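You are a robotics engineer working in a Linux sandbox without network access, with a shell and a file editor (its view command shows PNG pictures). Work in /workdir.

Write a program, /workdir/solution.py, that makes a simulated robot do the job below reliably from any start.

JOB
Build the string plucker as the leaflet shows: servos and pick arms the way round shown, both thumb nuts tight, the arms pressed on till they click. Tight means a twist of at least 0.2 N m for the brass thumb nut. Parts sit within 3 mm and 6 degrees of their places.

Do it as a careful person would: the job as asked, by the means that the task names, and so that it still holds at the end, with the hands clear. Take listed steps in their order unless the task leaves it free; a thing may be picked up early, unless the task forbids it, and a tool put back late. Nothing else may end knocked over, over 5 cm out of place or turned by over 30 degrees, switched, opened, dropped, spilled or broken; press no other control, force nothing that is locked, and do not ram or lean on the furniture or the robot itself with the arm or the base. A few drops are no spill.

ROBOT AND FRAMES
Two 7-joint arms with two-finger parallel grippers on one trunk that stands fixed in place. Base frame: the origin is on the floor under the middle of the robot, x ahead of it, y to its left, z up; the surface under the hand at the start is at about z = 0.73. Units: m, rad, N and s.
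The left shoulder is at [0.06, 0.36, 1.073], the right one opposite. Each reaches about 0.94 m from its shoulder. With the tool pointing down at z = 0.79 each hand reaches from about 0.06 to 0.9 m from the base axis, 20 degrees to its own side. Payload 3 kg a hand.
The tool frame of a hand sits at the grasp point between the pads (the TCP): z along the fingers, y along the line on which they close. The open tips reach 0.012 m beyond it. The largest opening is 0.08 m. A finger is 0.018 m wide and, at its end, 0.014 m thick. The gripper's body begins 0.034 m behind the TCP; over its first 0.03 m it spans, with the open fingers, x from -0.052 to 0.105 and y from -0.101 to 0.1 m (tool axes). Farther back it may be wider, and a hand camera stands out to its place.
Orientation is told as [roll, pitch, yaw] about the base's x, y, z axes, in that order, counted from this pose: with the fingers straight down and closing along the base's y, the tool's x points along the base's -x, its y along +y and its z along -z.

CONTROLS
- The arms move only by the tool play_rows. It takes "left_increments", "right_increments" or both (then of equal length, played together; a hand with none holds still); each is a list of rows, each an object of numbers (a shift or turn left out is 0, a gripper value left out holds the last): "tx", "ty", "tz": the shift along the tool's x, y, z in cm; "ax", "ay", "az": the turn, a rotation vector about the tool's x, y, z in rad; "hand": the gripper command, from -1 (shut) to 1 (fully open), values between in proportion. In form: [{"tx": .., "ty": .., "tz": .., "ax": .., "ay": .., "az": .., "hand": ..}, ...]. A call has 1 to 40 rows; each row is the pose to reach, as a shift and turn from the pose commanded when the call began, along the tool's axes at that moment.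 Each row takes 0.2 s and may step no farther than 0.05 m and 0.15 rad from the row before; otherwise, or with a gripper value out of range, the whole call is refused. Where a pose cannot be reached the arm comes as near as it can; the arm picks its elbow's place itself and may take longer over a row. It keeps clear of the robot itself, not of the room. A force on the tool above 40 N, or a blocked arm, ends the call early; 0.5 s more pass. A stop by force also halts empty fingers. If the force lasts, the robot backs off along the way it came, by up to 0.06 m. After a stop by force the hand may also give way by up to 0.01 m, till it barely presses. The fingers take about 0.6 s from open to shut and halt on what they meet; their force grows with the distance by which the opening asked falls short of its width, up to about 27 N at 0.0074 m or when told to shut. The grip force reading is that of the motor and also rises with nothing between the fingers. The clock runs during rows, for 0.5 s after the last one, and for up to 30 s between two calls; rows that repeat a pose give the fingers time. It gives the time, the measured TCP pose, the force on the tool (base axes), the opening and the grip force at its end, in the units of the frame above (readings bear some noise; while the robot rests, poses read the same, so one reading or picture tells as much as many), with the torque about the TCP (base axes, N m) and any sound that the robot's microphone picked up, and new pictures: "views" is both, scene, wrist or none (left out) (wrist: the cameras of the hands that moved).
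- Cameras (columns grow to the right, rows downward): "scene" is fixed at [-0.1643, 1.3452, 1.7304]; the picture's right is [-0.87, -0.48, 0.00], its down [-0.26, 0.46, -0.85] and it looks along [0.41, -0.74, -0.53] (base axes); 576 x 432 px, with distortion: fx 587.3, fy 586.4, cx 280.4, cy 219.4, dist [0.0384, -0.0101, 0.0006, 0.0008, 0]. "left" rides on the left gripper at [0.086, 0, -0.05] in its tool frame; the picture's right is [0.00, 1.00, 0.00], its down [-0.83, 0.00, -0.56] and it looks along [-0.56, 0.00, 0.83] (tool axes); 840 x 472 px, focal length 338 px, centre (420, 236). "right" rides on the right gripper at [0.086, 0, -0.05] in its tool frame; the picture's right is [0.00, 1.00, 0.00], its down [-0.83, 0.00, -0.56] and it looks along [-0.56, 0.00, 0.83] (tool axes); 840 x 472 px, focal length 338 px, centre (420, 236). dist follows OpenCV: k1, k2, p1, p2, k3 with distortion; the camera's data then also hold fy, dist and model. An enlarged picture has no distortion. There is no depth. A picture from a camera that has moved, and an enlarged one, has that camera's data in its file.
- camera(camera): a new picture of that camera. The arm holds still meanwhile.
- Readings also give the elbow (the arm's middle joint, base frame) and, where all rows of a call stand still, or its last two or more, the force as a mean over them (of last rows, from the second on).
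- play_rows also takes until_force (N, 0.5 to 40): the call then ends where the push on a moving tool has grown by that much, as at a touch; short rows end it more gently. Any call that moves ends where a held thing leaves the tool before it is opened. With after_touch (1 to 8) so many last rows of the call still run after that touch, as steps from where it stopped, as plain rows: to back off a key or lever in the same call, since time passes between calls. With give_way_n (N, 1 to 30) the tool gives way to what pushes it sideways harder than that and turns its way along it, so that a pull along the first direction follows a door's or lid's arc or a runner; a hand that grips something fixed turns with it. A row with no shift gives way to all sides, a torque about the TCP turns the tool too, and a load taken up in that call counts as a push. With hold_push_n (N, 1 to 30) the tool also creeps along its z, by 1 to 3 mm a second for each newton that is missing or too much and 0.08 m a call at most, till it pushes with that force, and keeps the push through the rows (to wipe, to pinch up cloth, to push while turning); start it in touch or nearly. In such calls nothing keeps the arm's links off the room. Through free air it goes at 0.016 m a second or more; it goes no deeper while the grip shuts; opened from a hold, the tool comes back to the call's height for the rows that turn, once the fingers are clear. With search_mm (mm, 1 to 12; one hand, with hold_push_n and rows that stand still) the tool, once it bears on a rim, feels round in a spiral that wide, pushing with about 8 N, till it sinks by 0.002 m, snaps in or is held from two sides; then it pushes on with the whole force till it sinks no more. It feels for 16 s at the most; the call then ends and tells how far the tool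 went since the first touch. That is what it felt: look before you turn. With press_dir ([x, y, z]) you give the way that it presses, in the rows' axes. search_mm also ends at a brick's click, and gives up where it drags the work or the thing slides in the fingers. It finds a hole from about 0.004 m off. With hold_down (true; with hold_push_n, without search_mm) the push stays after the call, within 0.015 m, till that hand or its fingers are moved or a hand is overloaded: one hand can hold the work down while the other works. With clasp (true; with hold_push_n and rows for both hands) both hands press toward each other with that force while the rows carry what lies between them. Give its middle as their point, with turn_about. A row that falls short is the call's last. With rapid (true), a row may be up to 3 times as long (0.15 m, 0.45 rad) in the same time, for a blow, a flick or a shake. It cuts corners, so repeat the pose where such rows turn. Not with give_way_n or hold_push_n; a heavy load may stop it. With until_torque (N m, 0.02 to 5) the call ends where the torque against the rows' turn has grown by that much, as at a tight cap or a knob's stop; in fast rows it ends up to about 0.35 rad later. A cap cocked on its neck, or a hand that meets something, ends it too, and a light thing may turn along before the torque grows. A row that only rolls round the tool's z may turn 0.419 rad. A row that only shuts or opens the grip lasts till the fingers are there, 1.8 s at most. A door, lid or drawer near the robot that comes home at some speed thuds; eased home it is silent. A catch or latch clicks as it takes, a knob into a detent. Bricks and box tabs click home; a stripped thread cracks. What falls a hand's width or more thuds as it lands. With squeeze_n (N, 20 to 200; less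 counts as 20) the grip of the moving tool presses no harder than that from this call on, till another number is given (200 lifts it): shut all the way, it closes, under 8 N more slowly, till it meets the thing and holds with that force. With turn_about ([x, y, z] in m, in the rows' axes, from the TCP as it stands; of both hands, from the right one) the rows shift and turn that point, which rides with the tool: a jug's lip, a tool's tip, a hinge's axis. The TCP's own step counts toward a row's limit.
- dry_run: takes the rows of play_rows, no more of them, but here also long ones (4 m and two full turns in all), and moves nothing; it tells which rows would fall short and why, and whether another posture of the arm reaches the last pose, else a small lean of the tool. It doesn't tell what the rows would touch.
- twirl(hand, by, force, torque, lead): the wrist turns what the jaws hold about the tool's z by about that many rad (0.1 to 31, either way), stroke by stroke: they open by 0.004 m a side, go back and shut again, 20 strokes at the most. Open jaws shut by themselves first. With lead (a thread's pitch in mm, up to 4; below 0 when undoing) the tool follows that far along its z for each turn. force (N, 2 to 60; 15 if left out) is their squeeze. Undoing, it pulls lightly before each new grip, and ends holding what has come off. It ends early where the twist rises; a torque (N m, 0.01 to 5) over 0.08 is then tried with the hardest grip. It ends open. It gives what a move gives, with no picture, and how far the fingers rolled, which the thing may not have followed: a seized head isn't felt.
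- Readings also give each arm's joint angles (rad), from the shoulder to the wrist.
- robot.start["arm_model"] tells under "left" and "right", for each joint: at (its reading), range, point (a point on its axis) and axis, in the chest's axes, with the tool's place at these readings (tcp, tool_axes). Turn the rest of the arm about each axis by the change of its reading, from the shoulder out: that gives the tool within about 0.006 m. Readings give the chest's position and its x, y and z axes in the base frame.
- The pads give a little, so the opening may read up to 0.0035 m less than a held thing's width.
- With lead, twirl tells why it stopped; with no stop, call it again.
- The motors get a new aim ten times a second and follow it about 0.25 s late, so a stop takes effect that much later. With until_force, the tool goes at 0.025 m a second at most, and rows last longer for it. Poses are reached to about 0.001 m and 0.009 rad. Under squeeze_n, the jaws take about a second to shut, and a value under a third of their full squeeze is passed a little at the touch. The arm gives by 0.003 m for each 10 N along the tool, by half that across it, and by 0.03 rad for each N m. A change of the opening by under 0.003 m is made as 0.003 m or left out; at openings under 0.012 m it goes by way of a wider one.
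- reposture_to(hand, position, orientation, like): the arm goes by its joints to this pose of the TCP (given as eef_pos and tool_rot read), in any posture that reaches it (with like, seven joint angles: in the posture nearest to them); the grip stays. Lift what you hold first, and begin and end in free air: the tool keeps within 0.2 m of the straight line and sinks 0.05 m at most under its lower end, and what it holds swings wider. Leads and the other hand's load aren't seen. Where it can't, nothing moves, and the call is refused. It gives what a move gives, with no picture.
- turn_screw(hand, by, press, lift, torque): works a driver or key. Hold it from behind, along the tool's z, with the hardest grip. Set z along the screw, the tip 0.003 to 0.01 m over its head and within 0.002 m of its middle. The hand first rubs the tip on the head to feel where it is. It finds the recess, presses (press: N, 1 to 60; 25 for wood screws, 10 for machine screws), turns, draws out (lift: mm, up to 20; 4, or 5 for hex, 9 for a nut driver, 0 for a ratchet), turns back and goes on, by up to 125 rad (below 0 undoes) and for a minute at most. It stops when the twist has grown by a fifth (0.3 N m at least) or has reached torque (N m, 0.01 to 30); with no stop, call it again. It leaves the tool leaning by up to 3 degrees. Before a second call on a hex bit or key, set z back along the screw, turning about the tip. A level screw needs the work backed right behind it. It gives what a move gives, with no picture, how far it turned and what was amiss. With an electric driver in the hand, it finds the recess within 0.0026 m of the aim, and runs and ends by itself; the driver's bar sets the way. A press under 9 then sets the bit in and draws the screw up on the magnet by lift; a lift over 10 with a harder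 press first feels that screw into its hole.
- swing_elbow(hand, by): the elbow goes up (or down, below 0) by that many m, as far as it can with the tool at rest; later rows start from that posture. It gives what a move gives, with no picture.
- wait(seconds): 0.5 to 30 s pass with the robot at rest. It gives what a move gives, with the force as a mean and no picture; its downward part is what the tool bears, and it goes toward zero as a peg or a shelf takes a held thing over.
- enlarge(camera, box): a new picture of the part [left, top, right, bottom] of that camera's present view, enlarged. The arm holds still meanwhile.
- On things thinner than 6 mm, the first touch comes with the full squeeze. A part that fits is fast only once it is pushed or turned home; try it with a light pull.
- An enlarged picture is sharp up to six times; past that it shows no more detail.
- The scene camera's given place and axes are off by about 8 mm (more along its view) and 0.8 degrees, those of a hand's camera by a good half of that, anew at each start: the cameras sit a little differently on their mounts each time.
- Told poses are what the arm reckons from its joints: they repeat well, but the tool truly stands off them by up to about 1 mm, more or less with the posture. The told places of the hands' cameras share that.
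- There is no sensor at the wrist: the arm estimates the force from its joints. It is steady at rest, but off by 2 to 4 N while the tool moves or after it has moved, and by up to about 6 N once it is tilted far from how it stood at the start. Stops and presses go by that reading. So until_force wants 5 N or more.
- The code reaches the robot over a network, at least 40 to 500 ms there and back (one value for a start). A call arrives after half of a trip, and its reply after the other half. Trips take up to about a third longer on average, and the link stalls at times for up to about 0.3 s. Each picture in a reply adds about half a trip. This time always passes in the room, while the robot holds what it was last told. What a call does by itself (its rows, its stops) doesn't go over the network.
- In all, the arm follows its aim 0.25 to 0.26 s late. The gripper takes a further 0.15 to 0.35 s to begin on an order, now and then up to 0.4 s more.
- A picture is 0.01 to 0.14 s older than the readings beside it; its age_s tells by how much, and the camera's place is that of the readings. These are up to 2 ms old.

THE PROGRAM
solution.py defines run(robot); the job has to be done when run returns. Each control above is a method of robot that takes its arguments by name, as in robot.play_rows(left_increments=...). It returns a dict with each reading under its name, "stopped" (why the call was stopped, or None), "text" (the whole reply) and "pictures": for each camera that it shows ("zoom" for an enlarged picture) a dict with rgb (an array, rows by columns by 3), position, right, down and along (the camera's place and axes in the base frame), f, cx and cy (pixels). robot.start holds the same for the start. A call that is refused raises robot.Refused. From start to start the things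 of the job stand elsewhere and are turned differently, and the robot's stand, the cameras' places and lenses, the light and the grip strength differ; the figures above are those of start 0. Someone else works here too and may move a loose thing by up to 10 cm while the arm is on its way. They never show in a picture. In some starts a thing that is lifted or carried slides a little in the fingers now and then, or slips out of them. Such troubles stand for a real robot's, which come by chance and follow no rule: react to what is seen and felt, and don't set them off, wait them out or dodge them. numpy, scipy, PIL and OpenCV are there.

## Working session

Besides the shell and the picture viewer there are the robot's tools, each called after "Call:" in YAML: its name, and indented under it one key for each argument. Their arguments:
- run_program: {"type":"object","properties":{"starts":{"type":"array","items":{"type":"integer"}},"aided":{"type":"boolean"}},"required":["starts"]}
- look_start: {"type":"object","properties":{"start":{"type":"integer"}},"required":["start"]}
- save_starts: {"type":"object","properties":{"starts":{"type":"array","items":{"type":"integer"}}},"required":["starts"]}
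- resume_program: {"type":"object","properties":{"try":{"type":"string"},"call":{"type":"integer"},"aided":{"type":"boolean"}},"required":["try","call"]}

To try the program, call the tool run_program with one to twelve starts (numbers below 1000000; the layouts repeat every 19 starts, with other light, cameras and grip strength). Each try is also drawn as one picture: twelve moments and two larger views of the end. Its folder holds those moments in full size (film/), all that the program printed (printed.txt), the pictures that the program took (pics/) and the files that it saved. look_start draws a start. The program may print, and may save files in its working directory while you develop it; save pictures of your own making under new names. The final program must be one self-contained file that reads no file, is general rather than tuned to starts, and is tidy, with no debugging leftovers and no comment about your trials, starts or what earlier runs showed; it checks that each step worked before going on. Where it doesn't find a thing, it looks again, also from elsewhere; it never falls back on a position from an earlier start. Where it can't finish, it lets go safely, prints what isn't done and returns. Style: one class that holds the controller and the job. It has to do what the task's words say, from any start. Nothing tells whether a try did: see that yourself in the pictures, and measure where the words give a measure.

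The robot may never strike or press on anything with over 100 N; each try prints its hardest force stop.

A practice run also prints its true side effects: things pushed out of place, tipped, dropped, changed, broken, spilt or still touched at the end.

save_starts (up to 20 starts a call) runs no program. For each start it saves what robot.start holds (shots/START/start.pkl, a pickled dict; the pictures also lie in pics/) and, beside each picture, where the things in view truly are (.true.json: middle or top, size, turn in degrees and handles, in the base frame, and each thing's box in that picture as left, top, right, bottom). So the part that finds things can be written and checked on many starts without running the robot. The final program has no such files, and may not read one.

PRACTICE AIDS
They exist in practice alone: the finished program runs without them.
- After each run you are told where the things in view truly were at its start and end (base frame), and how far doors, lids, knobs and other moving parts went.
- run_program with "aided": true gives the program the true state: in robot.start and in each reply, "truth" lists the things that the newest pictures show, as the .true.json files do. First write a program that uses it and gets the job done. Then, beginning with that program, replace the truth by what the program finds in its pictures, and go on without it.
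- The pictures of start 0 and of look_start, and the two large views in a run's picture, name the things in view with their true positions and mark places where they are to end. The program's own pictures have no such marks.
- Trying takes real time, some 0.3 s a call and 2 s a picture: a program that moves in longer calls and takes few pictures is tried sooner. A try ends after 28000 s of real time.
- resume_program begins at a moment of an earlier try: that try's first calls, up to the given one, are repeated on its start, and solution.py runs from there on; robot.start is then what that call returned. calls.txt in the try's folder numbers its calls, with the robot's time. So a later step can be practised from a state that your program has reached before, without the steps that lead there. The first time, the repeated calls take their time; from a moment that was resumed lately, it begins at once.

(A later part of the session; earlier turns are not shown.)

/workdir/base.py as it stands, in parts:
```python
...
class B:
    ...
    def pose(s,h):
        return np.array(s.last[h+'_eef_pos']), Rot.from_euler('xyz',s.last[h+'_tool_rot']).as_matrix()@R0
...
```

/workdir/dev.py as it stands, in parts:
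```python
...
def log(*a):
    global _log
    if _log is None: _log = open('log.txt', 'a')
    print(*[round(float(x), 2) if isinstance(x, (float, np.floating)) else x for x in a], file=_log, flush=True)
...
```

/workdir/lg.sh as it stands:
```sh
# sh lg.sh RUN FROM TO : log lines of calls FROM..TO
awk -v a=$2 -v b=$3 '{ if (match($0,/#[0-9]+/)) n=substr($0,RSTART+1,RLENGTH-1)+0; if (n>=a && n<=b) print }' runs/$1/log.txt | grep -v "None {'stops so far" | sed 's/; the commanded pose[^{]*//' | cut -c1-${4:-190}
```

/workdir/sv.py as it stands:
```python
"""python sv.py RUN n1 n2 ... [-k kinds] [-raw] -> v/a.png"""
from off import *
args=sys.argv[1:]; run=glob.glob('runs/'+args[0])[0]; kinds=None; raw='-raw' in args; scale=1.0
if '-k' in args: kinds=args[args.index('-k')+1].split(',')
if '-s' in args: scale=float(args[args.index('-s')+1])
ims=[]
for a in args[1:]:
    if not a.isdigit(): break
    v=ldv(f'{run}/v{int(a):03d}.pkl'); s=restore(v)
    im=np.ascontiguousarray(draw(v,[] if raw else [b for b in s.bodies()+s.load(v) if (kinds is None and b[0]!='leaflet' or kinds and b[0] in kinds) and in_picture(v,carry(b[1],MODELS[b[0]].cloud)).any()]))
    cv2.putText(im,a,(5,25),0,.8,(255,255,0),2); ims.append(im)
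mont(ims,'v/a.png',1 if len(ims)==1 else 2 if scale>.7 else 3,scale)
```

Call:
run_program:
  starts: [76,77,78,79,80,82,84,86,88,91]

```text
start 76: the program ran to its end; ended at 1553 s after 653 calls; force stops 0; side effects: none; picture: runs/023_start76/film.png
truly, at the start (base frame, m): plucker frame middle [0.645, 0.105, 0.753], turned -83.0 degrees; clamp plate middle [0.775, 0.11, 0.737], turned -90.0 degrees; mini servo middle [0.516, 0.178, 0.749], turned -1.0 degrees; mini servo middle [0.511, 0.398, 0.749], turned 42.0 degrees; mini servo middle [0.439, 0.143, 0.749], turned 69.0 degrees; mini servo middle [0.782, 0.307, 0.749], turned -139.0 degrees; mini servo middle [0.6, 0.351, 0.749], turned 83.0 degrees; mini servo middle [0.678, 0.441, 0.749], turned 127.0 degrees; pick arm middle [0.529, -0.128, 0.743], turned 66.0 degrees; pick arm middle [0.704, -0.117, 0.743], turned 108.0 degrees; pick arm middle [0.61, -0.109, 0.743], turned -137.0 degrees; pick arm middle [0.795, -0.077, 0.743], turned 65.0 degrees; pick arm middle [0.44, 0.074, 0.743], turned 98.0 degrees; pick arm middle [0.781, -0.21, 0.743], turned -73.0 degrees; brass thumb nut middle [0.507, 0.082, 0.737], turned 149.0 degrees; brass thumb nut middle [0.67, -0.273, 0.737], turned -21.0 degrees
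truly, at the end (base frame, m): plucker frame middle [0.639, 0.103, 0.753], turned -82.0 degrees; clamp plate middle [0.642, 0.104, 0.764], turned -82.0 degrees; mini servo middle [0.636, 0.184, 0.758], turned -82.0 degrees; mini servo middle [0.605, 0.179, 0.758], turned -81.0 degrees; mini servo middle [0.625, 0.116, 0.758], turned -82.0 degrees; mini servo middle [0.645, 0.051, 0.758], turned -82.0 degrees; mini servo middle [0.656, 0.12, 0.758], turned -82.0 degrees; mini servo middle [0.676, 0.057, 0.758], turned -82.0 degrees; pick arm middle [0.648, 0.031, 0.785], turned -81.0 degrees; pick arm middle [0.628, 0.096, 0.785], turned -82.0 degrees; pick arm middle [0.607, 0.159, 0.785], turned -82.0 degrees; pick arm middle [0.679, 0.037, 0.785], turned -80.0 degrees; pick arm middle [0.659, 0.1, 0.785], turned -82.0 degrees; pick arm middle [0.639, 0.164, 0.785], turned -82.0 degrees; brass thumb nut middle [0.624, 0.229, 0.769], turned -91.0 degrees; brass thumb nut middle [0.661, -0.021, 0.769], turned -30.0 degrees
The plucker is built.

start 77: the program ran to its end; ended at 1469 s after 691 calls; force stops 0; side effects: none; picture: runs/023_start77/film.png
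truly, at the start (base frame, m): plucker frame middle [0.681, 0.094, 0.753], turned 87.0 degrees; clamp plate middle [0.812, 0.013, 0.737], turned -87.0 degrees; mini servo middle [0.736, 0.327, 0.749], turned -167.0 degrees; mini servo middle [0.513, 0.332, 0.749], turned 132.0 degrees; mini servo middle [0.584, 0.285, 0.749], turned -14.0 degrees; mini servo middle [0.766, 0.255, 0.749], turned -83.0 degrees; mini servo middle [0.486, -0.027, 0.749], turned 81.0 degrees; mini servo middle [0.715, 0.382, 0.749], turned -141.0 degrees; pick arm middle [0.529, -0.116, 0.743], turned -172.0 degrees; pick arm middle [0.438, -0.16, 0.743], turned 123.0 degrees; pick arm middle [0.657, -0.32, 0.743], turned -152.0 degrees; pick arm middle [0.65, -0.188, 0.743], turned 67.0 degrees; pick arm middle [0.641, -0.268, 0.743], turned -88.0 degrees; pick arm middle [0.75, -0.302, 0.743], turned -18.0 degrees; brass thumb nut middle [0.627, -0.11, 0.737], turned 74.0 degrees; brass thumb nut middle [0.771, -0.191, 0.737], turned -149.0 degrees
truly, at the end (base frame, m): plucker frame middle [0.682, 0.093, 0.753], turned 86.0 degrees; clamp plate middle [0.679, 0.093, 0.764], turned 86.0 degrees; mini servo middle [0.656, 0.146, 0.758], turned 86.0 degrees; mini servo middle [0.662, 0.08, 0.758], turned 86.0 degrees; mini servo middle [0.7, 0.011, 0.758], turned 86.0 degrees; mini servo middle [0.694, 0.078, 0.758], turned 86.0 degrees; mini servo middle [0.688, 0.144, 0.758], turned 86.0 degrees; pick arm middle [0.702, 0.031, 0.785], turned 86.0 degrees; pick arm middle [0.695, 0.098, 0.785], turned 86.0 degrees; pick arm middle [0.689, 0.165, 0.785], turned 86.0 degrees; pick arm middle [0.657, 0.167, 0.785], turned 87.0 degrees; pick arm middle [0.664, 0.1, 0.785], turned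 86.0 degrees; pick arm middle [0.67, 0.033, 0.785], turned 86.0 degrees; brass thumb nut middle [0.671, -0.033, 0.769], turned -64.0 degrees; brass thumb nut middle [0.686, 0.219, 0.769], turned 177.0 degrees; purple plug middle [0.633, 0.46, 0.735], turned 90.0 degrees
Setback: the fingers did not get hold of the servo part.
Setback: the right hand was held up: stopped in row 11 (right hand): the held thing left the tool; the commanded pose is now the measured one.
Setback: the fingers did not get down to the orange part.
The plucker is built.

start 78: the program ran to its end; ended at 1312 s after 629 calls; force stops 0; side effects: none; picture: runs/023_start78/film.png
truly, at the start (base frame, m): plucker frame middle [0.639, -0.068, 0.753], turned -88.0 degrees; clamp plate middle [0.767, -0.001, 0.737], turned -90.0 degrees; mini servo middle [0.7, 0.227, 0.749], turned -118.0 degrees; mini servo middle [0.617, 0.146, 0.749], turned -72.0 degrees; mini servo middle [0.659, 0.164, 0.749], turned 102.0 degrees; mini servo middle [0.535, 0.108, 0.749], turned 176.0 degrees; mini servo middle [0.499, -0.085, 0.749], turned -90.0 degrees; mini servo middle [0.663, 0.327, 0.749], turned -43.0 degrees; pick arm middle [0.528, -0.195, 0.743], turned 100.0 degrees; pick arm middle [0.444, -0.303, 0.743], turned -141.0 degrees; pick arm middle [0.496, -0.015, 0.743], turned 135.0 degrees; pick arm middle [0.651, -0.324, 0.743], turned -103.0 degrees; pick arm middle [0.516, -0.139, 0.743], turned 167.0 degrees; pick arm middle [0.803, -0.176, 0.743], turned 97.0 degrees; brass thumb nut middle [0.601, 0.212, 0.737], turned 90.0 degrees; brass thumb nut middle [0.502, -0.33, 0.737], turned 164.0 degrees
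truly, at the end (base frame, m): plucker frame middle [0.639, -0.067, 0.753], turned -89.0 degrees; clamp plate middle [0.641, -0.067, 0.764], turned -89.0 degrees; mini servo middle [0.625, -0.053, 0.758], turned -89.0 degrees; mini servo middle [0.637, -0.119, 0.758], turned -89.0 degrees; mini servo middle [0.613, 0.012, 0.758], turned -89.0 degrees; mini servo middle [0.669, -0.118, 0.758], turned -89.0 degrees; mini servo middle [0.657, -0.053, 0.758], turned -89.0 degrees; mini servo middle [0.645, 0.013, 0.758], turned -89.0 degrees; pick arm middle [0.638, -0.139, 0.785], turned -89.0 degrees; pick arm middle [0.626, -0.074, 0.785], turned -88.0 degrees; pick arm middle [0.614, -0.008, 0.785], turned -88.0 degrees; pick arm middle [0.645, -0.007, 0.785], turned -89.0 degrees; pick arm middle [0.657, -0.073, 0.785], turned -89.0 degrees; pick arm middle [0.669, -0.139, 0.785], turned -89.0 degrees; brass thumb nut middle [0.639, 0.059, 0.769], turned -155.0 degrees; brass thumb nut middle [0.644, -0.193, 0.769], turned 92.0 degrees
The plucker is built.

start 79: the program ran to its end; ended at 1364 s after 643 calls; force stops 0; side effects: none; picture: runs/023_start79/film.png
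truly, at the start (base frame, m): plucker frame middle [0.666, 0.094, 0.753], turned 0.0 degrees; clamp plate middle [0.871, 0.09, 0.737], turned -91.0 degrees; mini servo middle [0.568, 0.267, 0.749], turned -15.0 degrees; mini servo middle [0.753, 0.289, 0.749], turned -144.0 degrees; mini servo middle [0.778, 0.218, 0.749], turned 66.0 degrees; mini servo middle [0.923, 0.367, 0.749], turned 149.0 degrees; mini servo middle [0.75, 0.386, 0.749], turned -133.0 degrees; mini servo middle [0.63, 0.248, 0.749], turned 132.0 degrees; pick arm middle [0.64, -0.104, 0.743], turned 72.0 degrees; pick arm middle [0.585, -0.145, 0.743], turned 17.0 degrees; pick arm middle [0.534, 0.005, 0.743], turned 40.0 degrees; pick arm middle [0.692, -0.096, 0.743], turned -143.0 degrees; pick arm middle [0.783, -0.102, 0.743], turned 180.0 degrees; pick arm middle [0.858, -0.302, 0.743], turned 86.0 degrees; brass thumb nut middle [0.831, 0.271, 0.737], turned -113.0 degrees; brass thumb nut middle [0.731, -0.022, 0.737], turned 37.0 degrees
truly, at the end (base frame, m): plucker frame middle [0.666, 0.094, 0.753], turned -1.0 degrees; clamp plate middle [0.665, 0.097, 0.764], turned -1.0 degrees; mini servo middle [0.719, 0.122, 0.758], turned -1.0 degrees; mini servo middle [0.651, 0.082, 0.758], turned -1.0 degrees; mini servo middle [0.585, 0.104, 0.758], turned -1.0 degrees; mini servo middle [0.718, 0.09, 0.758], turned -1.0 degrees; mini servo middle [0.585, 0.073, 0.758], turned -1.0 degrees; mini servo middle [0.652, 0.113, 0.758], turned -1.0 degrees; pick arm middle [0.738, 0.09, 0.785], turned -1.0 degrees; pick arm middle [0.672, 0.081, 0.785], turned -2.0 degrees; pick arm middle [0.605, 0.072, 0.785], turned -2.0 degrees; pick arm middle [0.606, 0.104, 0.785], turned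 -2.0 degrees; pick arm middle [0.673, 0.113, 0.785], turned -2.0 degrees; pick arm middle [0.739, 0.122, 0.785], turned -1.0 degrees; brass thumb nut middle [0.792, 0.094, 0.769], turned -55.0 degrees; brass thumb nut middle [0.54, 0.1, 0.769], turned -67.0 degrees
Setback: the frame has moved.
Setback: the frame has moved.
Setback: the frame has moved.
The plucker is built.

start 80: the program ran to its end; ended at 1758 s after 791 calls; force stops 0; side effects: none; picture: runs/023_start80/film.png
truly, at the start (base frame, m): plucker frame middle [0.684, 0.005, 0.753], turned 85.0 degrees; clamp plate middle [0.821, 0.01, 0.737], turned -93.0 degrees; mini servo middle [0.701, 0.227, 0.749], turned -172.0 degrees; mini servo middle [0.538, -0.045, 0.749], turned 172.0 degrees; mini servo middle [0.491, 0.132, 0.749], turned 50.0 degrees; mini servo middle [0.787, 0.206, 0.749], turned -34.0 degrees; mini servo middle [0.59, 0.204, 0.749], turned -148.0 degrees; mini servo middle [0.566, 0.282, 0.749], turned 42.0 degrees; pick arm middle [0.779, -0.243, 0.743], turned -26.0 degrees; pick arm middle [0.823, -0.18, 0.743], turned 121.0 degrees; pick arm middle [0.69, -0.31, 0.743], turned -122.0 degrees; pick arm middle [0.632, -0.205, 0.743], turned 23.0 degrees; pick arm middle [0.502, -0.149, 0.743], turned 142.0 degrees; pick arm middle [0.664, -0.381, 0.743], turned 19.0 degrees; brass thumb nut middle [0.803, 0.306, 0.737], turned 94.0 degrees; brass thumb nut middle [0.563, -0.125, 0.737], turned -47.0 degrees
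truly, at the end (base frame, m): plucker frame middle [0.679, 0.003, 0.753], turned 85.0 degrees; clamp plate middle [0.676, 0.003, 0.764], turned 85.0 degrees; mini servo middle [0.655, 0.058, 0.758], turned 85.0 degrees; mini servo middle [0.664, -0.076, 0.758], turned 85.0 degrees; mini servo middle [0.691, -0.012, 0.758], turned 85.0 degrees; mini servo middle [0.686, 0.054, 0.758], turned 85.0 degrees; mini servo middle [0.659, -0.009, 0.758], turned 85.0 degrees; mini servo middle [0.695, -0.079, 0.758], turned 85.0 degrees; pick arm middle [0.697, -0.058, 0.785], turned 85.0 degrees; pick arm middle [0.688, 0.074, 0.785], turned 84.0 degrees; pick arm middle [0.693, 0.008, 0.785], turned 85.0 degrees; pick arm middle [0.661, 0.011, 0.785], turned 84.0 degrees; pick arm middle [0.666, -0.056, 0.785], turned 84.0 degrees; pick arm middle [0.656, 0.078, 0.785], turned 85.0 degrees; brass thumb nut middle [0.687, 0.129, 0.769], turned 70.0 degrees; brass thumb nut middle [0.664, -0.122, 0.769], turned -115.0 degrees
Setback: the right hand was held up: stopped in row 12 (right hand): the held thing left the tool; the commanded pose is now the measured one.
Setback: the fingers did not get down to the servo part.
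Setback: the left hand was held up: stopped in row 4 (left hand): the held thing left the tool; the commanded pose is now the measured one.
The plucker is built.

start 82: the program ran to its end; ended at 1390 s after 622 calls; force stops 3, the hardest at 42 N; side effects: none; picture: runs/023_start82/film.png
truly, at the start (base frame, m): plucker frame middle [0.521, -0.033, 0.753], turned -34.0 degrees; clamp plate middle [0.763, -0.05, 0.737], turned -96.0 degrees; mini servo middle [0.787, 0.138, 0.749], turned 119.0 degrees; mini servo middle [0.657, 0.142, 0.749], turned -145.0 degrees; mini servo middle [0.868, 0.226, 0.749], turned 76.0 degrees; mini servo middle [0.696, 0.217, 0.749], turned 173.0 degrees; mini servo middle [0.514, 0.203, 0.749], turned -160.0 degrees; mini servo middle [0.418, 0.203, 0.749], turned 127.0 degrees; pick arm middle [0.691, -0.239, 0.743], turned 43.0 degrees; pick arm middle [0.611, -0.188, 0.743], turned 21.0 degrees; pick arm middle [0.453, -0.345, 0.743], turned -156.0 degrees; pick arm middle [0.489, -0.211, 0.743], turned 74.0 degrees; pick arm middle [0.54, -0.368, 0.743], turned 66.0 degrees; pick arm middle [0.739, -0.315, 0.743], turned 85.0 degrees; brass thumb nut middle [0.627, 0.196, 0.737], turned 139.0 degrees; brass thumb nut middle [0.632, -0.381, 0.737], turned 6.0 degrees
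truly, at the end (base frame, m): plucker frame middle [0.518, -0.035, 0.753], turned -35.0 degrees; clamp plate middle [0.519, -0.033, 0.764], turned -35.0 degrees; mini servo middle [0.456, 0.017, 0.758], turned -35.0 degrees; mini servo middle [0.577, -0.041, 0.758], turned -35.0 degrees; mini servo middle [0.559, -0.067, 0.758], turned -35.0 degrees; mini servo middle [0.517, -0.012, 0.758], turned -35.0 degrees; mini servo middle [0.439, -0.009, 0.758], turned -35.0 degrees; mini servo middle [0.499, -0.038, 0.758], turned -35.0 degrees; pick arm middle [0.455, -0.02, 0.785], turned -34.0 degrees; pick arm middle [0.515, -0.049, 0.785], turned -35.0 degrees; pick arm middle [0.576, -0.078, 0.785], turned -35.0 degrees; pick arm middle [0.533, -0.023, 0.785], turned -34.0 degrees; pick arm middle [0.594, -0.053, 0.785], turned -34.0 degrees; pick arm middle [0.473, 0.005, 0.785], turned -35.0 degrees; brass thumb nut middle [0.416, 0.039, 0.769], turned -52.0 degrees; brass thumb nut middle [0.623, -0.105, 0.769], turned 38.0 degrees
Setback: the orange part did not go in.
Setback: the orange part did not go in.
The plucker is built.

start 84: the program ran to its end; ended at 1201 s after 477 calls; force stops 0; side effects: none; picture: runs/023_start84/film.png
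truly, at the start (base frame, m): plucker frame middle [0.654, -0.081, 0.753], turned -89.0 degrees; clamp plate middle [0.775, -0.09, 0.737], turned -90.0 degrees; mini servo middle [0.526, -0.156, 0.749], turned -25.0 degrees; mini servo middle [0.417, -0.049, 0.749], turned -108.0 degrees; mini servo middle [0.605, 0.121, 0.749], turned -48.0 degrees; mini servo middle [0.536, 0.013, 0.749], turned 102.0 degrees; mini servo middle [0.81, 0.18, 0.749], turned 19.0 degrees; mini servo middle [0.748, 0.158, 0.749], turned -8.0 degrees; pick arm middle [0.555, -0.08, 0.743], turned 83.0 degrees; pick arm middle [0.493, -0.293, 0.743], turned -135.0 degrees; pick arm middle [0.633, -0.287, 0.743], turned -160.0 degrees; pick arm middle [0.563, -0.362, 0.743], turned -24.0 degrees; pick arm middle [0.77, -0.389, 0.743], turned 170.0 degrees; pick arm middle [0.663, -0.503, 0.743], turned 140.0 degrees; brass thumb nut middle [0.684, 0.118, 0.737], turned -151.0 degrees; brass thumb nut middle [0.553, -0.437, 0.737], turned -83.0 degrees
truly, at the end (base frame, m): plucker frame middle [0.654, -0.081, 0.753], turned -89.0 degrees; clamp plate middle [0.657, -0.08, 0.775], turned -89.0 degrees; mini servo middle [0.684, -0.132, 0.758], turned -89.0 degrees; mini servo middle [0.66, 0.0, 0.758], turned -89.0 degrees; mini servo middle [0.628, -0.002, 0.758], turned -89.0 degrees; mini servo middle [0.673, -0.067, 0.758], turned -88.0 degrees; mini servo middle [0.653, -0.133, 0.758], turned -89.0 degrees; mini servo middle [0.641, -0.068, 0.758], turned -89.0 degrees; pick arm middle [0.555, -0.08, 0.743], turned 83.0 degrees; pick arm middle [0.493, -0.293, 0.743], turned -135.0 degrees; pick arm middle [0.633, -0.287, 0.743], turned -160.0 degrees; pick arm middle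 [0.563, -0.362, 0.743], turned -24.0 degrees; pick arm middle [0.77, -0.389, 0.743], turned 170.0 degrees; pick arm middle [0.663, -0.503, 0.743], turned 140.0 degrees; brass thumb nut middle [0.684, 0.118, 0.737], turned -151.0 degrees; brass thumb nut middle [0.553, -0.437, 0.737], turned -83.0 degrees
Setback: the left hand was held up: stopped in row 13 (left hand): the held thing left the tool; the commanded pose is now the measured one.
Setback: the right hand was held up: stopped in row 16 (right hand): the held thing left the tool; the commanded pose is now the measured one.
Setback: the frame is nowhere to be seen.
Setback: the frame is nowhere to be seen.
Setback: the frame is nowhere to be seen.
Setback: the frame is nowhere to be seen.
Setback: the frame is nowhere to be seen.
CRASH

start 86: the program ran to its end; ended at 1401 s after 705 calls; force stops 0; side effects: none; picture: runs/023_start86/film.png
truly, at the start (base frame, m): plucker frame middle [0.653, -0.046, 0.753], turned -90.0 degrees; clamp plate middle [0.762, -0.074, 0.737], turned -89.0 degrees; mini servo middle [0.548, 0.07, 0.749], turned -170.0 degrees; mini servo middle [0.758, 0.118, 0.749], turned -144.0 degrees; mini servo middle [0.685, 0.176, 0.749], turned 163.0 degrees; mini servo middle [0.548, 0.246, 0.749], turned -4.0 degrees; mini servo middle [0.421, 0.168, 0.749], turned 47.0 degrees; mini servo middle [0.626, 0.225, 0.749], turned 22.0 degrees; pick arm middle [0.521, -0.373, 0.743], turned -17.0 degrees; pick arm middle [0.546, -0.091, 0.743], turned 130.0 degrees; pick arm middle [0.622, -0.226, 0.743], turned -162.0 degrees; pick arm middle [0.58, -0.362, 0.743], turned 67.0 degrees; pick arm middle [0.448, -0.254, 0.743], turned -157.0 degrees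; pick arm middle [0.468, -0.139, 0.743], turned -150.0 degrees; brass thumb nut middle [0.487, 0.231, 0.737], turned 173.0 degrees; brass thumb nut middle [0.85, -0.364, 0.737], turned 74.0 degrees
truly, at the end (base frame, m): plucker frame middle [0.651, -0.049, 0.753], turned -90.0 degrees; clamp plate middle [0.653, -0.049, 0.764], turned -90.0 degrees; mini servo middle [0.68, -0.101, 0.758], turned -90.0 degrees; mini servo middle [0.648, -0.101, 0.758], turned -90.0 degrees; mini servo middle [0.669, -0.035, 0.758], turned -90.0 degrees; mini servo middle [0.638, -0.035, 0.758], turned -90.0 degrees; mini servo middle [0.628, 0.031, 0.758], turned -90.0 degrees; mini servo middle [0.659, 0.031, 0.758], turned -90.0 degrees; pick arm middle [0.628, 0.011, 0.785], turned -90.0 degrees; pick arm middle [0.648, -0.121, 0.785], turned -90.0 degrees; pick arm middle [0.638, -0.055, 0.785], turned -91.0 degrees; pick arm middle [0.68, -0.121, 0.785], turned -90.0 degrees; pick arm middle [0.669, -0.055, 0.785], turned -90.0 degrees; pick arm middle [0.659, 0.011, 0.785], turned -91.0 degrees; brass thumb nut middle [0.654, 0.077, 0.769], turned -72.0 degrees; brass thumb nut middle [0.653, -0.175, 0.769], turned -121.0 degrees
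The plucker is built.

start 88: the program ran to its end; ended at 1481 s after 669 calls; force stops 0; side effects: none; picture: runs/023_start88/film.png
truly, at the start (base frame, m): plucker frame middle [0.768, -0.1, 0.753], turned -89.0 degrees; clamp plate middle [0.875, -0.09, 0.737], turned -90.0 degrees; mini servo middle [0.581, -0.095, 0.749], turned -58.0 degrees; mini servo middle [0.736, 0.18, 0.749], turned -117.0 degrees; mini servo middle [0.65, 0.218, 0.749], turned -55.0 degrees; mini servo middle [0.643, 0.075, 0.749], turned -76.0 degrees; mini servo middle [0.676, -0.105, 0.749], turned 153.0 degrees; mini servo middle [0.777, 0.11, 0.749], turned -122.0 degrees; pick arm middle [0.641, -0.443, 0.743], turned -60.0 degrees; pick arm middle [0.794, -0.284, 0.743], turned -125.0 degrees; pick arm middle [0.586, -0.189, 0.743], turned -164.0 degrees; pick arm middle [0.86, -0.3, 0.743], turned -156.0 degrees; pick arm middle [0.567, -0.236, 0.743], turned 143.0 degrees; pick arm middle [0.524, -0.29, 0.743], turned 53.0 degrees; brass thumb nut middle [0.851, 0.112, 0.737], turned -7.0 degrees; brass thumb nut middle [0.719, -0.367, 0.737], turned -154.0 degrees
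truly, at the end (base frame, m): plucker frame middle [0.765, -0.101, 0.753], turned -90.0 degrees; clamp plate middle [0.768, -0.101, 0.764], turned -90.0 degrees; mini servo middle [0.773, -0.021, 0.758], turned -90.0 degrees; mini servo middle [0.763, -0.154, 0.758], turned -90.0 degrees; mini servo middle [0.742, -0.021, 0.758], turned -89.0 degrees; mini servo middle [0.795, -0.153, 0.758], turned -90.0 degrees; mini servo middle [0.784, -0.087, 0.758], turned -90.0 degrees; mini servo middle [0.752, -0.087, 0.758], turned -90.0 degrees; pick arm middle [0.742, -0.041, 0.785], turned -90.0 degrees; pick arm middle [0.763, -0.174, 0.785], turned -89.0 degrees; pick arm middle [0.753, -0.108, 0.785], turned -90.0 degrees; pick arm middle [0.795, -0.174, 0.785], turned -90.0 degrees; pick arm middle [0.773, -0.042, 0.785], turned -90.0 degrees; pick arm middle [0.784, -0.108, 0.785], turned -89.0 degrees; brass thumb nut middle [0.767, 0.025, 0.769], turned 100.0 degrees; brass thumb nut middle [0.769, -0.227, 0.769], turned 117.0 degrees
Setback: the right hand was held up: stopped in row 8 (right hand): the held thing left the tool; the commanded pose is now the measured one.
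The plucker is built.

start 91: the program ran to its end; ended at 1445 s after 606 calls; force stops 0; side effects: none; picture: runs/023_start91/film.png
truly, at the start (base frame, m): plucker frame middle [0.741, 0.024, 0.753], turned -92.0 degrees; clamp plate middle [0.859, -0.015, 0.737], turned -86.0 degrees; mini servo middle [0.451, 0.153, 0.749], turned 102.0 degrees; mini servo middle [0.637, 0.122, 0.749], turned 137.0 degrees; mini servo middle [0.583, -0.035, 0.749], turned -71.0 degrees; mini servo middle [0.624, 0.262, 0.749], turned 5.0 degrees; mini servo middle [0.845, 0.234, 0.749], turned 84.0 degrees; mini servo middle [0.79, 0.221, 0.749], turned 80.0 degrees; pick arm middle [0.645, -0.027, 0.743], turned 57.0 degrees; pick arm middle [0.553, -0.169, 0.743], turned 61.0 degrees; pick arm middle [0.82, -0.293, 0.743], turned 95.0 degrees; pick arm middle [0.896, -0.255, 0.743], turned -1.0 degrees; pick arm middle [0.579, 0.143, 0.743], turned -49.0 degrees; pick arm middle [0.728, -0.253, 0.743], turned -55.0 degrees; brass thumb nut middle [0.689, 0.23, 0.737], turned -103.0 degrees; brass thumb nut middle [0.793, -0.227, 0.737], turned 139.0 degrees
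truly, at the end (base frame, m): plucker frame middle [0.739, 0.025, 0.753], turned -91.0 degrees; clamp plate middle [0.742, 0.025, 0.764], turned -91.0 degrees; mini servo middle [0.758, 0.039, 0.758], turned -91.0 degrees; mini servo middle [0.718, 0.105, 0.758], turned -91.0 degrees; mini servo middle [0.767, -0.027, 0.758], turned -91.0 degrees; mini servo middle [0.749, 0.105, 0.758], turned -91.0 degrees; mini servo middle [0.736, -0.027, 0.758], turned -91.0 degrees; mini servo middle [0.727, 0.04, 0.758], turned -91.0 degrees; pick arm middle [0.717, 0.085, 0.785], turned -92.0 degrees; pick arm middle [0.735, -0.048, 0.785], turned -92.0 degrees; pick arm middle [0.726, 0.019, 0.785], turned -91.0 degrees; pick arm middle [0.767, -0.047, 0.785], turned -91.0 degrees; pick arm middle [0.749, 0.085, 0.785], turned -92.0 degrees; pick arm middle [0.758, 0.018, 0.785], turned -91.0 degrees; brass thumb nut middle [0.745, 0.151, 0.769], turned 60.0 degrees; brass thumb nut middle [0.74, -0.101, 0.769], turned 48.0 degrees
Setback: the right hand was held up: out of reach.
The plucker is built.
```

```bash
cd /workdir
cat > sb.sh <<'E'
# sh sb.sh RUN : setbacks with context
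for d in runs/$1*; do echo "== $d"; grep -v "swing\|swung\|'heard': 'snap'" $d/log.txt | grep -B${2:-1} -A${3:-1} '^!!\|examine\|pick False\|Error' | grep -v '^--' | sed 's/; the commanded pose[^{[]*//; s/stopped in row/row/' | cut -c1-150; done
E
sh sb.sh 023_ 1 0
```

```text
== runs/023_start76
#126 t=279 5 s(781,308,40)0.87 left cost 1.87 w 32 tilt 0 False cpu 41.82
  #129 pick False s(783,308,-139)0.89 z 729.05 False
#531 t=1308 11 g(527,-20,0)1.00 left cost 1.69 w 14 tilt 0 False cpu 72.72
  #534 pick False g(527,-20,0)0.50 z 730.63 False
== runs/023_start77
#83 t=173 3 s(715,380,-141)0.79 left cost 1.33 w 32 tilt 0 False cpu 44.24
!! #91 pick the fingers did not get hold of the servo part [0.98, 0.47, 0.96, 0.8]
!! #91 mount_part the fingers did not get hold of the servo part [0.98, 0.47, 0.96, 0.8]
   #539 play_rows row 11 (right hand): the held thing left the tool{}
!! #539 line_up the right hand was held up: row 11 (right hand): the held thing left the tool[]
!! #539 mount_part the right hand was held up: row 11 (right hand): the held thing left the tool[]
  #555 examine True o(481,-157,10)0.91 z 7.23 up [-0.09 -1.    0.  ] cpu 4.78
#555 t=1206 13 o(481,-157,10)0.91 right cost 12.46 w 38 tilt None [552.97 -91.95 743.52 -10.45  -9.55  94.69] cpu 98.3
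!! #559 pick the fingers did not get down to the orange part [1.0, 1.0]
!! #559 mount_part the fingers did not get down to the orange part [1.0, 1.0]
  #569 load [0.94, 0.94, 0.98] [-1.64  0.39  2.11 -0.76 -9.44  1.85] op 37.0
  #587 examine True o(561,-88,71)0.95 z 7.27 up [-0.09  1.    0.01] cpu 3.87
  #595 load [0.93, 0.91, 0.93] [ 0.23 -0.42  0.05  0.21  0.7  -1.53] op 37.0
  #613 examine True o(534,-50,36)0.94 z 0.55 up [-0. -0.  1.] cpu 3.74
== runs/023_start78
#23 t=60 0 s(661,324,136)0.83 left cost 1.19 w 32 tilt 0 False cpu 36.46
  #25 pick False s(661,328,-42)0.87 z 729.24 False
== runs/023_start79
  #307 relocated [649.72  96.69 756.33   0.72   0.33  -0.87]
!! #307 line_up the frame has moved [0.84, 0.83, 0.84, 0.83]
!! #307 mount_part the frame has moved [0.84, 0.83, 0.84, 0.83]
  #313 relocated [649.87  96.65 755.91   0.71   0.2   -0.86]
!! #313 line_up the frame has moved [0.84, 0.84, 0.84, 0.84]
!! #313 mount_part the frame has moved [0.84, 0.84, 0.84, 0.84]
  #342 relocated [649.26  96.73 756.24   0.67   0.32  -0.84]
!! #342 inspect the frame has moved [0.83, 0.82, 0.84, 0.83]
!! #342 mount_part the frame has moved [0.83, 0.82, 0.84, 0.83]
== runs/023_start80
   #33 play_rows row 12 (right hand): the held thing left the tool{}
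!! #33 line_up the right hand was held up: row 12 (right hand): the held thing left the tool[]
!! #33 mount_part the right hand was held up: row 12 (right hand): the held thing left the tool[]
  #49 examine True s(598,-65,85)0.84 z 8.26 up [-0. -1. -0.] cpu 15.73
  #60 load [0.93, 0.92, 0.93] [ 0.35 -0.08 -0.48  0.21  0.23  0.41] op 42.2
  #77 examine True s(563,-35,-44)0.80 z -0.26 up [-0.  0.  1.] cpu 16.73
#98 t=273 1 s(588,205,-147)0.89 left cost 1.09 w 32 tilt 0 False cpu 84.78
!! #103 pick the fingers did not get down to the servo part [0.93, 0.81, 0.88, 0.78]
!! #103 mount_part the fingers did not get down to the servo part [0.93, 0.81, 0.88, 0.78]
#185 t=445 5 s(782,206,146)0.88 left cost 1.04 w 32 tilt 0 False cpu 99.27
  #187 pick False s(785,206,-34)0.86 z 728.89 False
   #734 play_rows row 4 (left hand): the held thing left the tool{}
!! #734 line_up the left hand was held up: row 4 (left hand): the held thing left the tool[]
!! #734 mount_part the left hand was held up: row 4 (left hand): the held thing left the tool[]
  #750 examine True o(541,-52,83)0.93 z -0.78 up [ 0.01 -0.    1.  ] cpu 4.02
#750 t=1671 14 o(541,-52,83)0.93 left cost 3.35 w 14 tilt 0 False cpu 141.88
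  #753 pick False o(541,-52,83)0.50 z 729.22 False
== runs/023_start82
#23 t=63 0 s(657,140,33)0.77 left cost 1.19 w 32 tilt 0 False cpu 35.3
  #25 pick False s(657,142,-145)0.83 z 729.43 False
#481 t=1129 12 o(681,-245,99)0.84 right cost 2.5 w 14 tilt 0 False cpu 84.81
  #483 pick False o(681,-247,42)0.94 z 729.88 False
   #556 play_rows None {'the right tool went since the first touch': [0.0027, -0.0072, -0.0037]}
!! #556 insert the orange part did not go in []
!! #556 mount_part the orange part did not go in []
   #570 play_rows None {'the right tool went since the first touch': [-0.0041, 0.0006, -0.0007]}
!! #570 insert the orange part did not go in []
!! #570 mount_part the orange part did not go in []
   #575 play_rows row 3 (right hand): the force on the tool passed its limit at 40 N (the readings are from after the {}
  #593 examine True o(467,-338,-153)0.92 z 1.69 up [-0. -0.  1.] cpu 3.59
== runs/023_start84
   #117 play_rows row 13 (left hand): the held thing left the tool{}
!! #117 line_up the left hand was held up: row 13 (left hand): the held thing left the tool[]
!! #117 mount_part the left hand was held up: row 13 (left hand): the held thing left the tool[]
  #133 examine True s(705,59,-54)0.82 z 14.99 up [-0.    1.   -0.01] cpu 17.51
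  #142 load [0.97, 0.97, 0.98] [-0.17  0.02 -0.4   0.    0.53  0.5 ] op 42.1
  #159 examine True s(538,96,-35)0.83 z 6.46 up [-0.    1.   -0.01] cpu 17.23
  #171 load [0.92, 0.92, 0.92] [ 0.76  0.08 -1.    0.12  0.54  0.22] op 42.3
  #188 examine True s(521,41,134)0.82 z -1.11 up [ 0. -0.  1.] cpu 16.38
   #198 play_rows row 16 (right hand): the held thing left the tool{}
!! #198 line_up the right hand was held up: row 16 (right hand): the held thing left the tool[]
!! #198 mount_part the right hand was held up: row 16 (right hand): the held thing left the tool[]
  #214 examine True s(568,0,-176)0.77 z -1.34 up [-0.02  0.02  1.  ] cpu 16.6
  #278 frame [0.5, 0.35] [ 0.  0. -0. -0.  0. -0.]
!! #315 relocate_frame the frame is nowhere to be seen [0.27, 0.26, 0.24, 0.25]
!! #315 inspect the frame is nowhere to be seen [0.27, 0.26, 0.24, 0.25]
!! #315 mount_part the frame is nowhere to be seen [0.27, 0.26, 0.24, 0.25]
  #319 frame [0.0, 0.0] [ 0.  0. -0. -0.  0. -0.]
!! #355 relocate_frame the frame is nowhere to be seen [0.28, 0.28, 0.24, 0.25]
!! #355 inspect the frame is nowhere to be seen [0.28, 0.28, 0.24, 0.25]
!! #355 mount_part the frame is nowhere to be seen [0.28, 0.28, 0.24, 0.25]
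  #359 frame [0.0, 0.0] [ 0.  0. -0. -0.  0. -0.]
!! #396 relocate_frame the frame is nowhere to be seen [0.26, 0.25, 0.29, 0.29]
!! #396 inspect the frame is nowhere to be seen [0.26, 0.25, 0.29, 0.29]
!! #396 mount_part the frame is nowhere to be seen [0.26, 0.25, 0.29, 0.29]
  #400 frame [0.0, 0.0] [ 0.  0. -0. -0.  0. -0.]
!! #437 relocate_frame the frame is nowhere to be seen [0.26, 0.26, 0.22, 0.23]
!! #437 inspect the frame is nowhere to be seen [0.26, 0.26, 0.22, 0.23]
!! #437 mount_part the frame is nowhere to be seen [0.26, 0.26, 0.22, 0.23]
  #441 frame [0.0, 0.0] [ 0.  0. -0. -0.  0. -0.]
!! #477 relocate_frame the frame is nowhere to be seen [0.24, 0.24, 0.26, 0.29]
!! #477 inspect the frame is nowhere to be seen [0.24, 0.24, 0.26, 0.29]
!! #477 mount_part the frame is nowhere to be seen [0.24, 0.24, 0.26, 0.29]
  File "solution.py", line 849, in relocate_frame
    raise RuntimeError("the frame is nowhere to be seen")
RuntimeError: the frame is nowhere to be seen
  File "solution.py", line 1519, in _recover
    if _sb.count(len(s.built)) > 4: raise SystemError('too many setbacks')
                                    ^^^^^^^^^^^^^^^^^^^^^^^^^^^^^^^^^^^^^^
SystemError: too many setbacks
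== runs/023_start86
#626 t=1271 13 o(633,-221,-161)0.93 right cost 4.33 w 14 tilt 0 False cpu 87.8
  #628 pick False o(633,-221,-161)0.87 z 729.6 False
#628 t=1277 13 o(633,-221,-161)0.87 right cost 4.85 w 14 tilt 0 False cpu 88.74
  #630 pick False o(633,-221,-161)0.87 z 729.57 False
#630 t=1280 13 o(633,-221,-161)0.87 right cost 4.86 w 14 tilt 0 False cpu 89.72
  #632 pick False o(633,-221,-161)0.91 z 729.48 False
#632 t=1283 13 o(633,-221,-161)0.91 right cost 4.75 w 14 tilt 0 False cpu 90.64
  #634 pick False o(633,-222,-161)0.91 z 729.64 False
#634 t=1285 13 o(633,-222,-161)0.91 right cost 4.89 w 14 tilt 0 False cpu 91.6
  #636 pick False o(633,-221,-161)0.90 z 729.65 False
#663 t=1330 14 o(630,-222,53)0.76 right cost 6.42 w 14 tilt 0 [487.76 -20.   730.     0.     0.     0.  ] cpu 96.27
  #665 pick False o(630,-222,53)0.50 z 729.01 False
== runs/023_start88
#44 t=119 1 s(675,-106,-26)0.82 right cost 1.74 w 32 tilt 0 False cpu 46.03
  #46 pick False s(675,-105,153)0.86 z 729.6 False
   #152 play_rows row 8 (right hand): the held thing left the tool{}
!! #152 line_up the right hand was held up: row 8 (right hand): the held thing left the tool[]
!! #152 mount_part the right hand was held up: row 8 (right hand): the held thing left the tool[]
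  #168 examine True s(576,-40,-32)0.85 z 8.22 up [ 0.    1.   -0.01] cpu 17.38
#168 t=317 5 s(576,-40,-32)0.85 left cost 8.76 w 43 tilt None [557.45 -22.55 731.59  12.48  -5.17 -44.8 ] cpu 83.95
  #171 pick False s(575,-38,-33)0.86 z 734.27 False
  #179 load [0.95, 0.92, 0.9] [ 0.26 -0.15 -0.29 -0.15  0.5  -0.  ] op 42.2
  #196 examine True s(565,-14,135)0.79 z -1.47 up [-0. -0.  1.] cpu 17.14
#219 t=466 6 p(874,-74,-90)0.76 right cost 11.61 w 8 tilt 0.45 False cpu 118.59
  #221 pick False p(885,-112,-90)0.92 z 730.18 False
== runs/023_start91
   #469 play_rows None {'right hand out of reach, approached as far as the arm can': 'row 1 (row 1: joint 7 at its end (1 is at the shoulder); short b
!! #469 press the right hand was held up: out of reach []
!! #469 mount_part the right hand was held up: out of reach []
```

View /workdir/runs/023_start77/film.png

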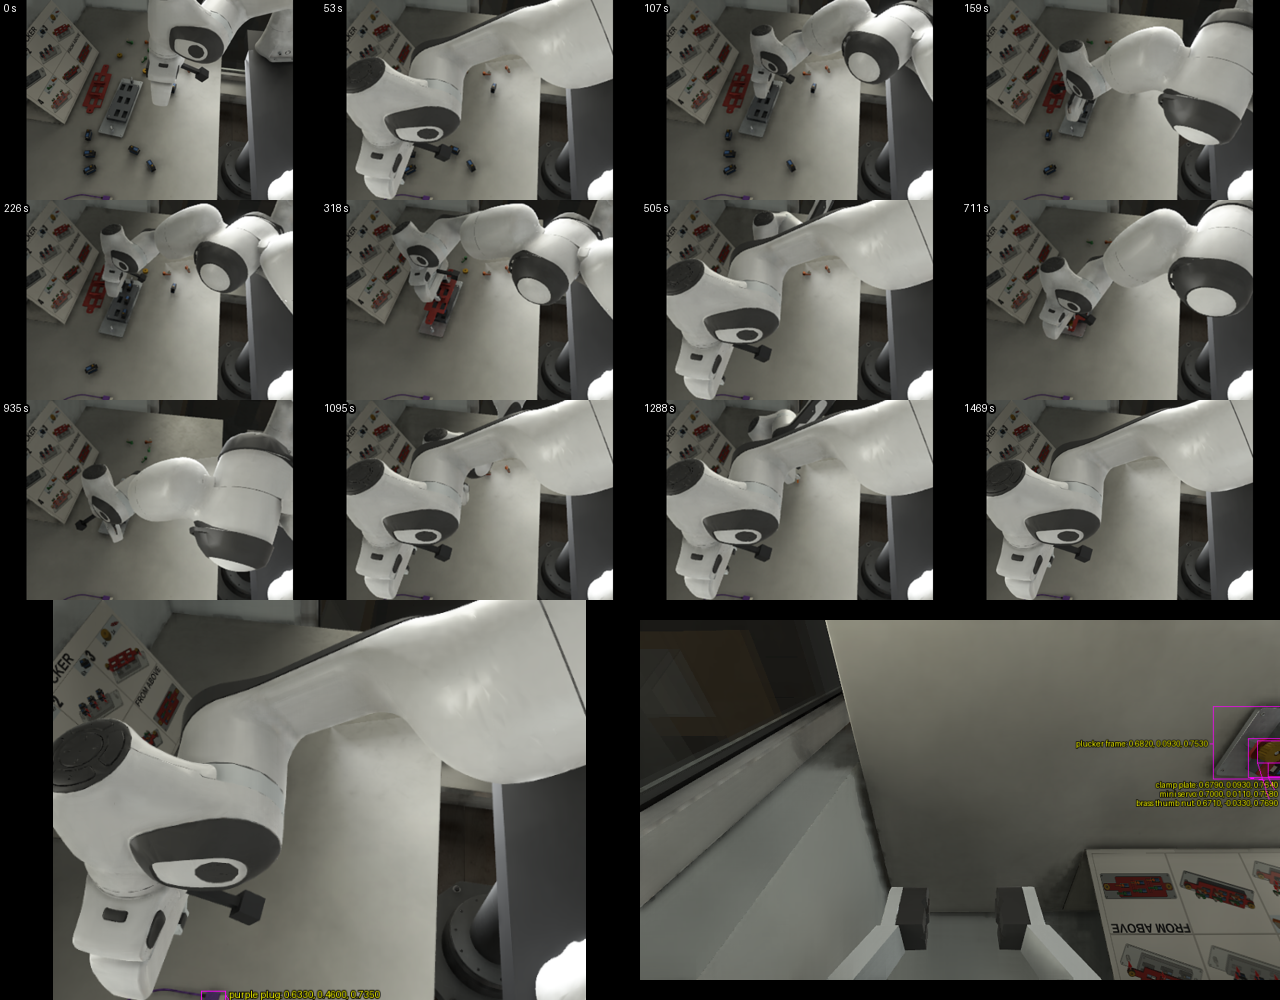

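```bash
cd /workdir && export OPENBLAS_NUM_THREADS=1; sh lg.sh 023_start82 535 625 170| grep -v "swing\|swung"; echo; sh lg.sh 023_start84 255 279; echo; sh lg.sh 023_start91 450 476 330 | grep -v "frame\|load"; sh lg.sh 023_start77 92 104 | head -4;  sh lg.sh 023_start80 104 120 | head -4; grep -h -A1 swing runs/023_start8[02]/log.txt | head -6; python sv.py 023_start82 545 548 560 563 601 604 2>&1 | tail -1; ls runs/023_start82/v5[3-9]* runs/023_start82/v6* | sed 's/.*\///' | tr '\n' ' '
```

```text
   #535 play_rows None {'heard': 'snap'}
  #537 press 27 True
  #538 frame [0.89, 0.88] [ 0.08 -0.01 -0.07 -0.1  -0.08  0.04]
  #538 inspect [0.95, 0.95, 0.61, 0.53, 0.44] [-0.98  0.14  0.76 -0.08  0.43 -0.09] True
#538 t=1225 14 o(463,-340,-156)0.95 right cost 3.99 w 14 tilt 0.2 False cpu 94.53
  #544 pick True o(464,-340,-156)0.91 z 729.49 [ 0.01  0.    0.45 -0.07 -0.08 -0.5 ]
  #546 load [0.67, 0.46, 0.6] [-0.76  0.1   1.01  0.84 -1.88 -0.16] op 13.1
  #546 frame [0.75, 0.74] [-0.77  0.46  0.63  0.44  0.84 -0.24]
  #549 load [0.54, 0.67, 0.53] [-4.53  0.23 -1.42  3.07 31.76  3.57] op 13.1
  #549 frame [0.72, 0.71] [ 0.22  0.12  0.35  0.28  0.11 -0.3 ]
  #554 lined [0.7  0.5  8.5  0.15 0.05 0.22]
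   #556 play_rows None {'the right tool went since the first touch': [0.0027, -0.0072, -0.0037]}
!! #556 insert the orange part did not go in []
!! #556 mount_part the orange part did not go in []
  #560 load [0.55, 0.72, 0.64] [-3.52  2.22  0.05  5.49 54.16 -1.71] op 13.1
  #560 frame [0.78, 0.79] [-1.02 -0.29 -0.46 -0.62 -0.32  0.66]
  #563 load [0.53, 0.38, 0.62] [ -4.29   4.21 -12.76   8.59  40.39  -3.86] op 13.1
  #563 frame [0.82, 0.82] [ 0.3   0.78  0.86 -0.25  0.13 -0.47]
   #566 play_rows stopped in row 1 (right hand): the force on the tool passed its limit at 42 N (the readings are from after the {}
  #568 lined [-1.37  1.45 10.83  0.06  0.04 -0.06]
   #570 play_rows None {'the right tool went since the first touch': [-0.0041, 0.0006, -0.0007]}
!! #570 insert the orange part did not go in []
!! #570 mount_part the orange part did not go in []
  #574 load [0.44, 0.85, 0.6] [ -5.76   1.83  -2.32   9.61  53.64 -10.64] op 13.1
   #575 play_rows stopped in row 3 (right hand): the force on the tool passed its limit at 40 N (the readings are from after the {}
  #593 examine True o(467,-338,-153)0.92 z 1.69 up [-0. -0.  1.] cpu 3.59
#593 t=1335 14 o(467,-338,-153)0.92 right cost 3.99 w 14 tilt 0.2 False cpu 101.96
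  #600 pick True o(468,-337,-153)0.91 z 729.51 [-0.23  0.    0.67 -0.13  0.04 -0.12]
  #602 load [0.98, 0.98, 0.98] [ 0.77  0.09  0.04 -0.17  0.05  0.39] op 13.1
  #602 frame [0.74, 0.73] [ 0.4  -0.23 -0.65  0.45 -0.01  0.72]
  #605 load [0.97, 0.97, 0.97] [ 0.64  0.03  0.09 -0.3   0.03  0.41] op 13.1
  #605 frame [0.76, 0.76] [ 0.29  0.7   0.23  0.58  0.19 -0.48]
  #610 lined [-0.09  0.13  7.04 -0.17  0.07  0.28]
  #611 inserted 1.75
  #614 frame [0.74, 0.73] [-0.43 -0.52 -0.32 -0.3  -0.37  0.33]
  #614 inspect [0.96, 0.96, 0.95, 0.65, 0.51] [ 0.7  -0.17  1.57 -0.52 -0.21 -0.56] True
   #618 play_rows None {'heard': 'snap'}
  #620 press 27 True
  #621 frame [0.76, 0.77] [-0.25 -0.04 -0.38 -0.31  0.16  0.22]
  #621 inspect [0.98, 0.98, 0.98, 0.53, 0.48] [ 0.98  0.1   0.69 -0.19 -0.33 -0.41] True

  #255 inserted -0.2
  #258 frame [0.9, 0.9] [-0.06  0.31  0.16  0.06  0.09 -0.03]
  #258 inspect [0.89, 0.89, 0.9, 0.38, 0.4] [-0.42 -0.17 -0.89  0.45  0.46 -0.48] True
#258 t=540 6 p(774,-74,-89)0.70 right cost 5.1 w 74 tilt 0.2 False cpu 135.29
  #265 pick True p(775,-76,-89)0.91 z 730.36 [ 0.25  0.    0.02 -0.23 -0.07  0.25]
  #267 load [0.9, 0.9, 0.9] [-0.31  0.   -0.06 -0.21  0.11  0.36] op 73.2
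  #267 frame [0.76, 0.74] [ 0.52  2.62  1.82 -0.43 -0.25  0.04]
  #269 load [0.89, 0.89, 0.89] [-0.32  0.01 -0.05 -0.2   0.09  0.36] op 73.2
  #269 frame [0.84, 0.85] [ 0.12 -0.16  0.03  0.1  -0.02  0.01]
  #274 lined [-0.77  0.07 21.69  0.06  0.01 -0.22]
  #275 inserted 11.79
  #278 frame [0.5, 0.35] [ 0.  0. -0. -0.  0. -0.]

  #455 lined [-0.31  0.37  5.88 -0.52 -0.02  0.29]
   #457 play_rows stopped in row 4 (right hand): it sank and bears again, or is held from two sides{'the right tool went since the first touch': [-0.0008, -0.0025, -0.0037]}
  #457 inserted 1.58
  #460 inspect [0.92, 0.93, 0.92, 0.66, 0.6] [ 2.31 -0.    3.88  2.22 -0.19  0.1 ] False
   #463 play_rows None {'right hand out of reach, approached as far as the arm can': 'row 1 (row 1: joint 7 at its end (1 is at the shoulder); short by 0.015 m and 0.017 rad)'}
   #464 play_rows None {'right hand out of reach, approached as far as the arm can': 'row 1 (row 1: joint 7 at its end (1 is at the shoulder); short by 0.008 m and 0.0 rad)'}
   #465 play_rows None {'right hand out of reach, approached as far as the arm can': 'row 1 (row 1: joint 7 at its end (1 is at the shoulder); short by 0.006 m and 0.0 rad)'}
   #466 play_rows None {'right hand out of reach, approached as far as the arm can': 'row 4 (row 4: joint 7 at its end (1 is at the shoulder); short by 0.0 m and 0.0 rad)'}
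   #467 play_rows None {'right hand out of reach, approached as far as the arm can': 'row 2 (row 2: joint 7 at its end (1 is at the shoulder); short by 0.012 m and 0.0 rad)'}
  #468 press 27 False
   #469 play_rows None {'right hand out of reach, approached as far as the arm can': 'row 1 (row 1: joint 7 at its end (1 is at the shoulder); short by 0.006 m and 0.017 rad)'}
!! #469 press the right hand was held up: out of reach []
!! #469 mount_part the right hand was held up: out of reach []
  #473 inspect [0.92, 0.91, 0.93, 0.5, 0.47] [-1.06  0.25  2.45 -0.28  0.53  0.5 ] False
#93 t=192 3 s(766,252,-82)0.81 left cost 1.33 w 32 tilt 0 False cpu 45.31
  #99 pick True s(766,252,-82)0.89 z 729.41 [ 0.09 -0.   -0.24 -0.28 -0.04 -0.14]
  #101 load [0.97, 0.97, 0.97] [ 0.51  0.03 -0.66 -0.38  0.7  -0.05] op 31.0
  #101 frame [0.87, 0.86] [ 1.03 -0.6  -0.11  0.11  0.11  0.09]
#105 t=295 1 s(588,204,-147)0.84 left cost 1.09 w 32 tilt 0 False cpu 87.06
  #111 pick True s(588,205,-147)0.82 z 728.89 [ 0.29  0.   -0.29 -0.44  0.22  0.04]
  #113 load [0.96, 0.96, 0.96] [-0.74 -0.01 -0.4  -0.29  0.55 -0.02] op 31.0
  #113 frame [0.87, 0.87] [ 1.84  1.18 -1.12  0.16 -0.    0.18]
   swing [0.024, 0.953, 0.681, 1.482, -0.689, 0.97, -2.337] [0.3531, 0.301, 1.204] [0.6637, -0.0076, 0.8248]
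   #126 swing_elbow None {'left hand out of reach, approached as far as the arm can': 'row 1'}
   swung [0.316, 0.827, 0.288, 1.51, -0.293, 0.862, -2.532] [0.325, 0.2491, 1.229] [0.6636, -0.0078, 0.8249]
--
   swing [-0.126, 0.648, 0.606, 2.171, -0.768, 0.525, -2.066] [0.3091, -0.3439, 1.284] [0.5282, -0.0794, 0.7791]
   #683 swing_elbow None {'right hand out of reach, approached as far as the arm can': 'row 1'}
FileNotFoundError: [Errno 2] No such file or directory: 'runs/023_start82/v545.pkl'
v531.pkl v538.pkl v540.pkl v546.pkl v549.pkl v560.pkl v563.pkl v574.pkl v579.pkl v582.pkl v584.pkl v587.pkl v589.pkl v591.pkl v593.pkl v595.pkl v602.pkl v605.pkl v614.pkl v621.pkl 
```

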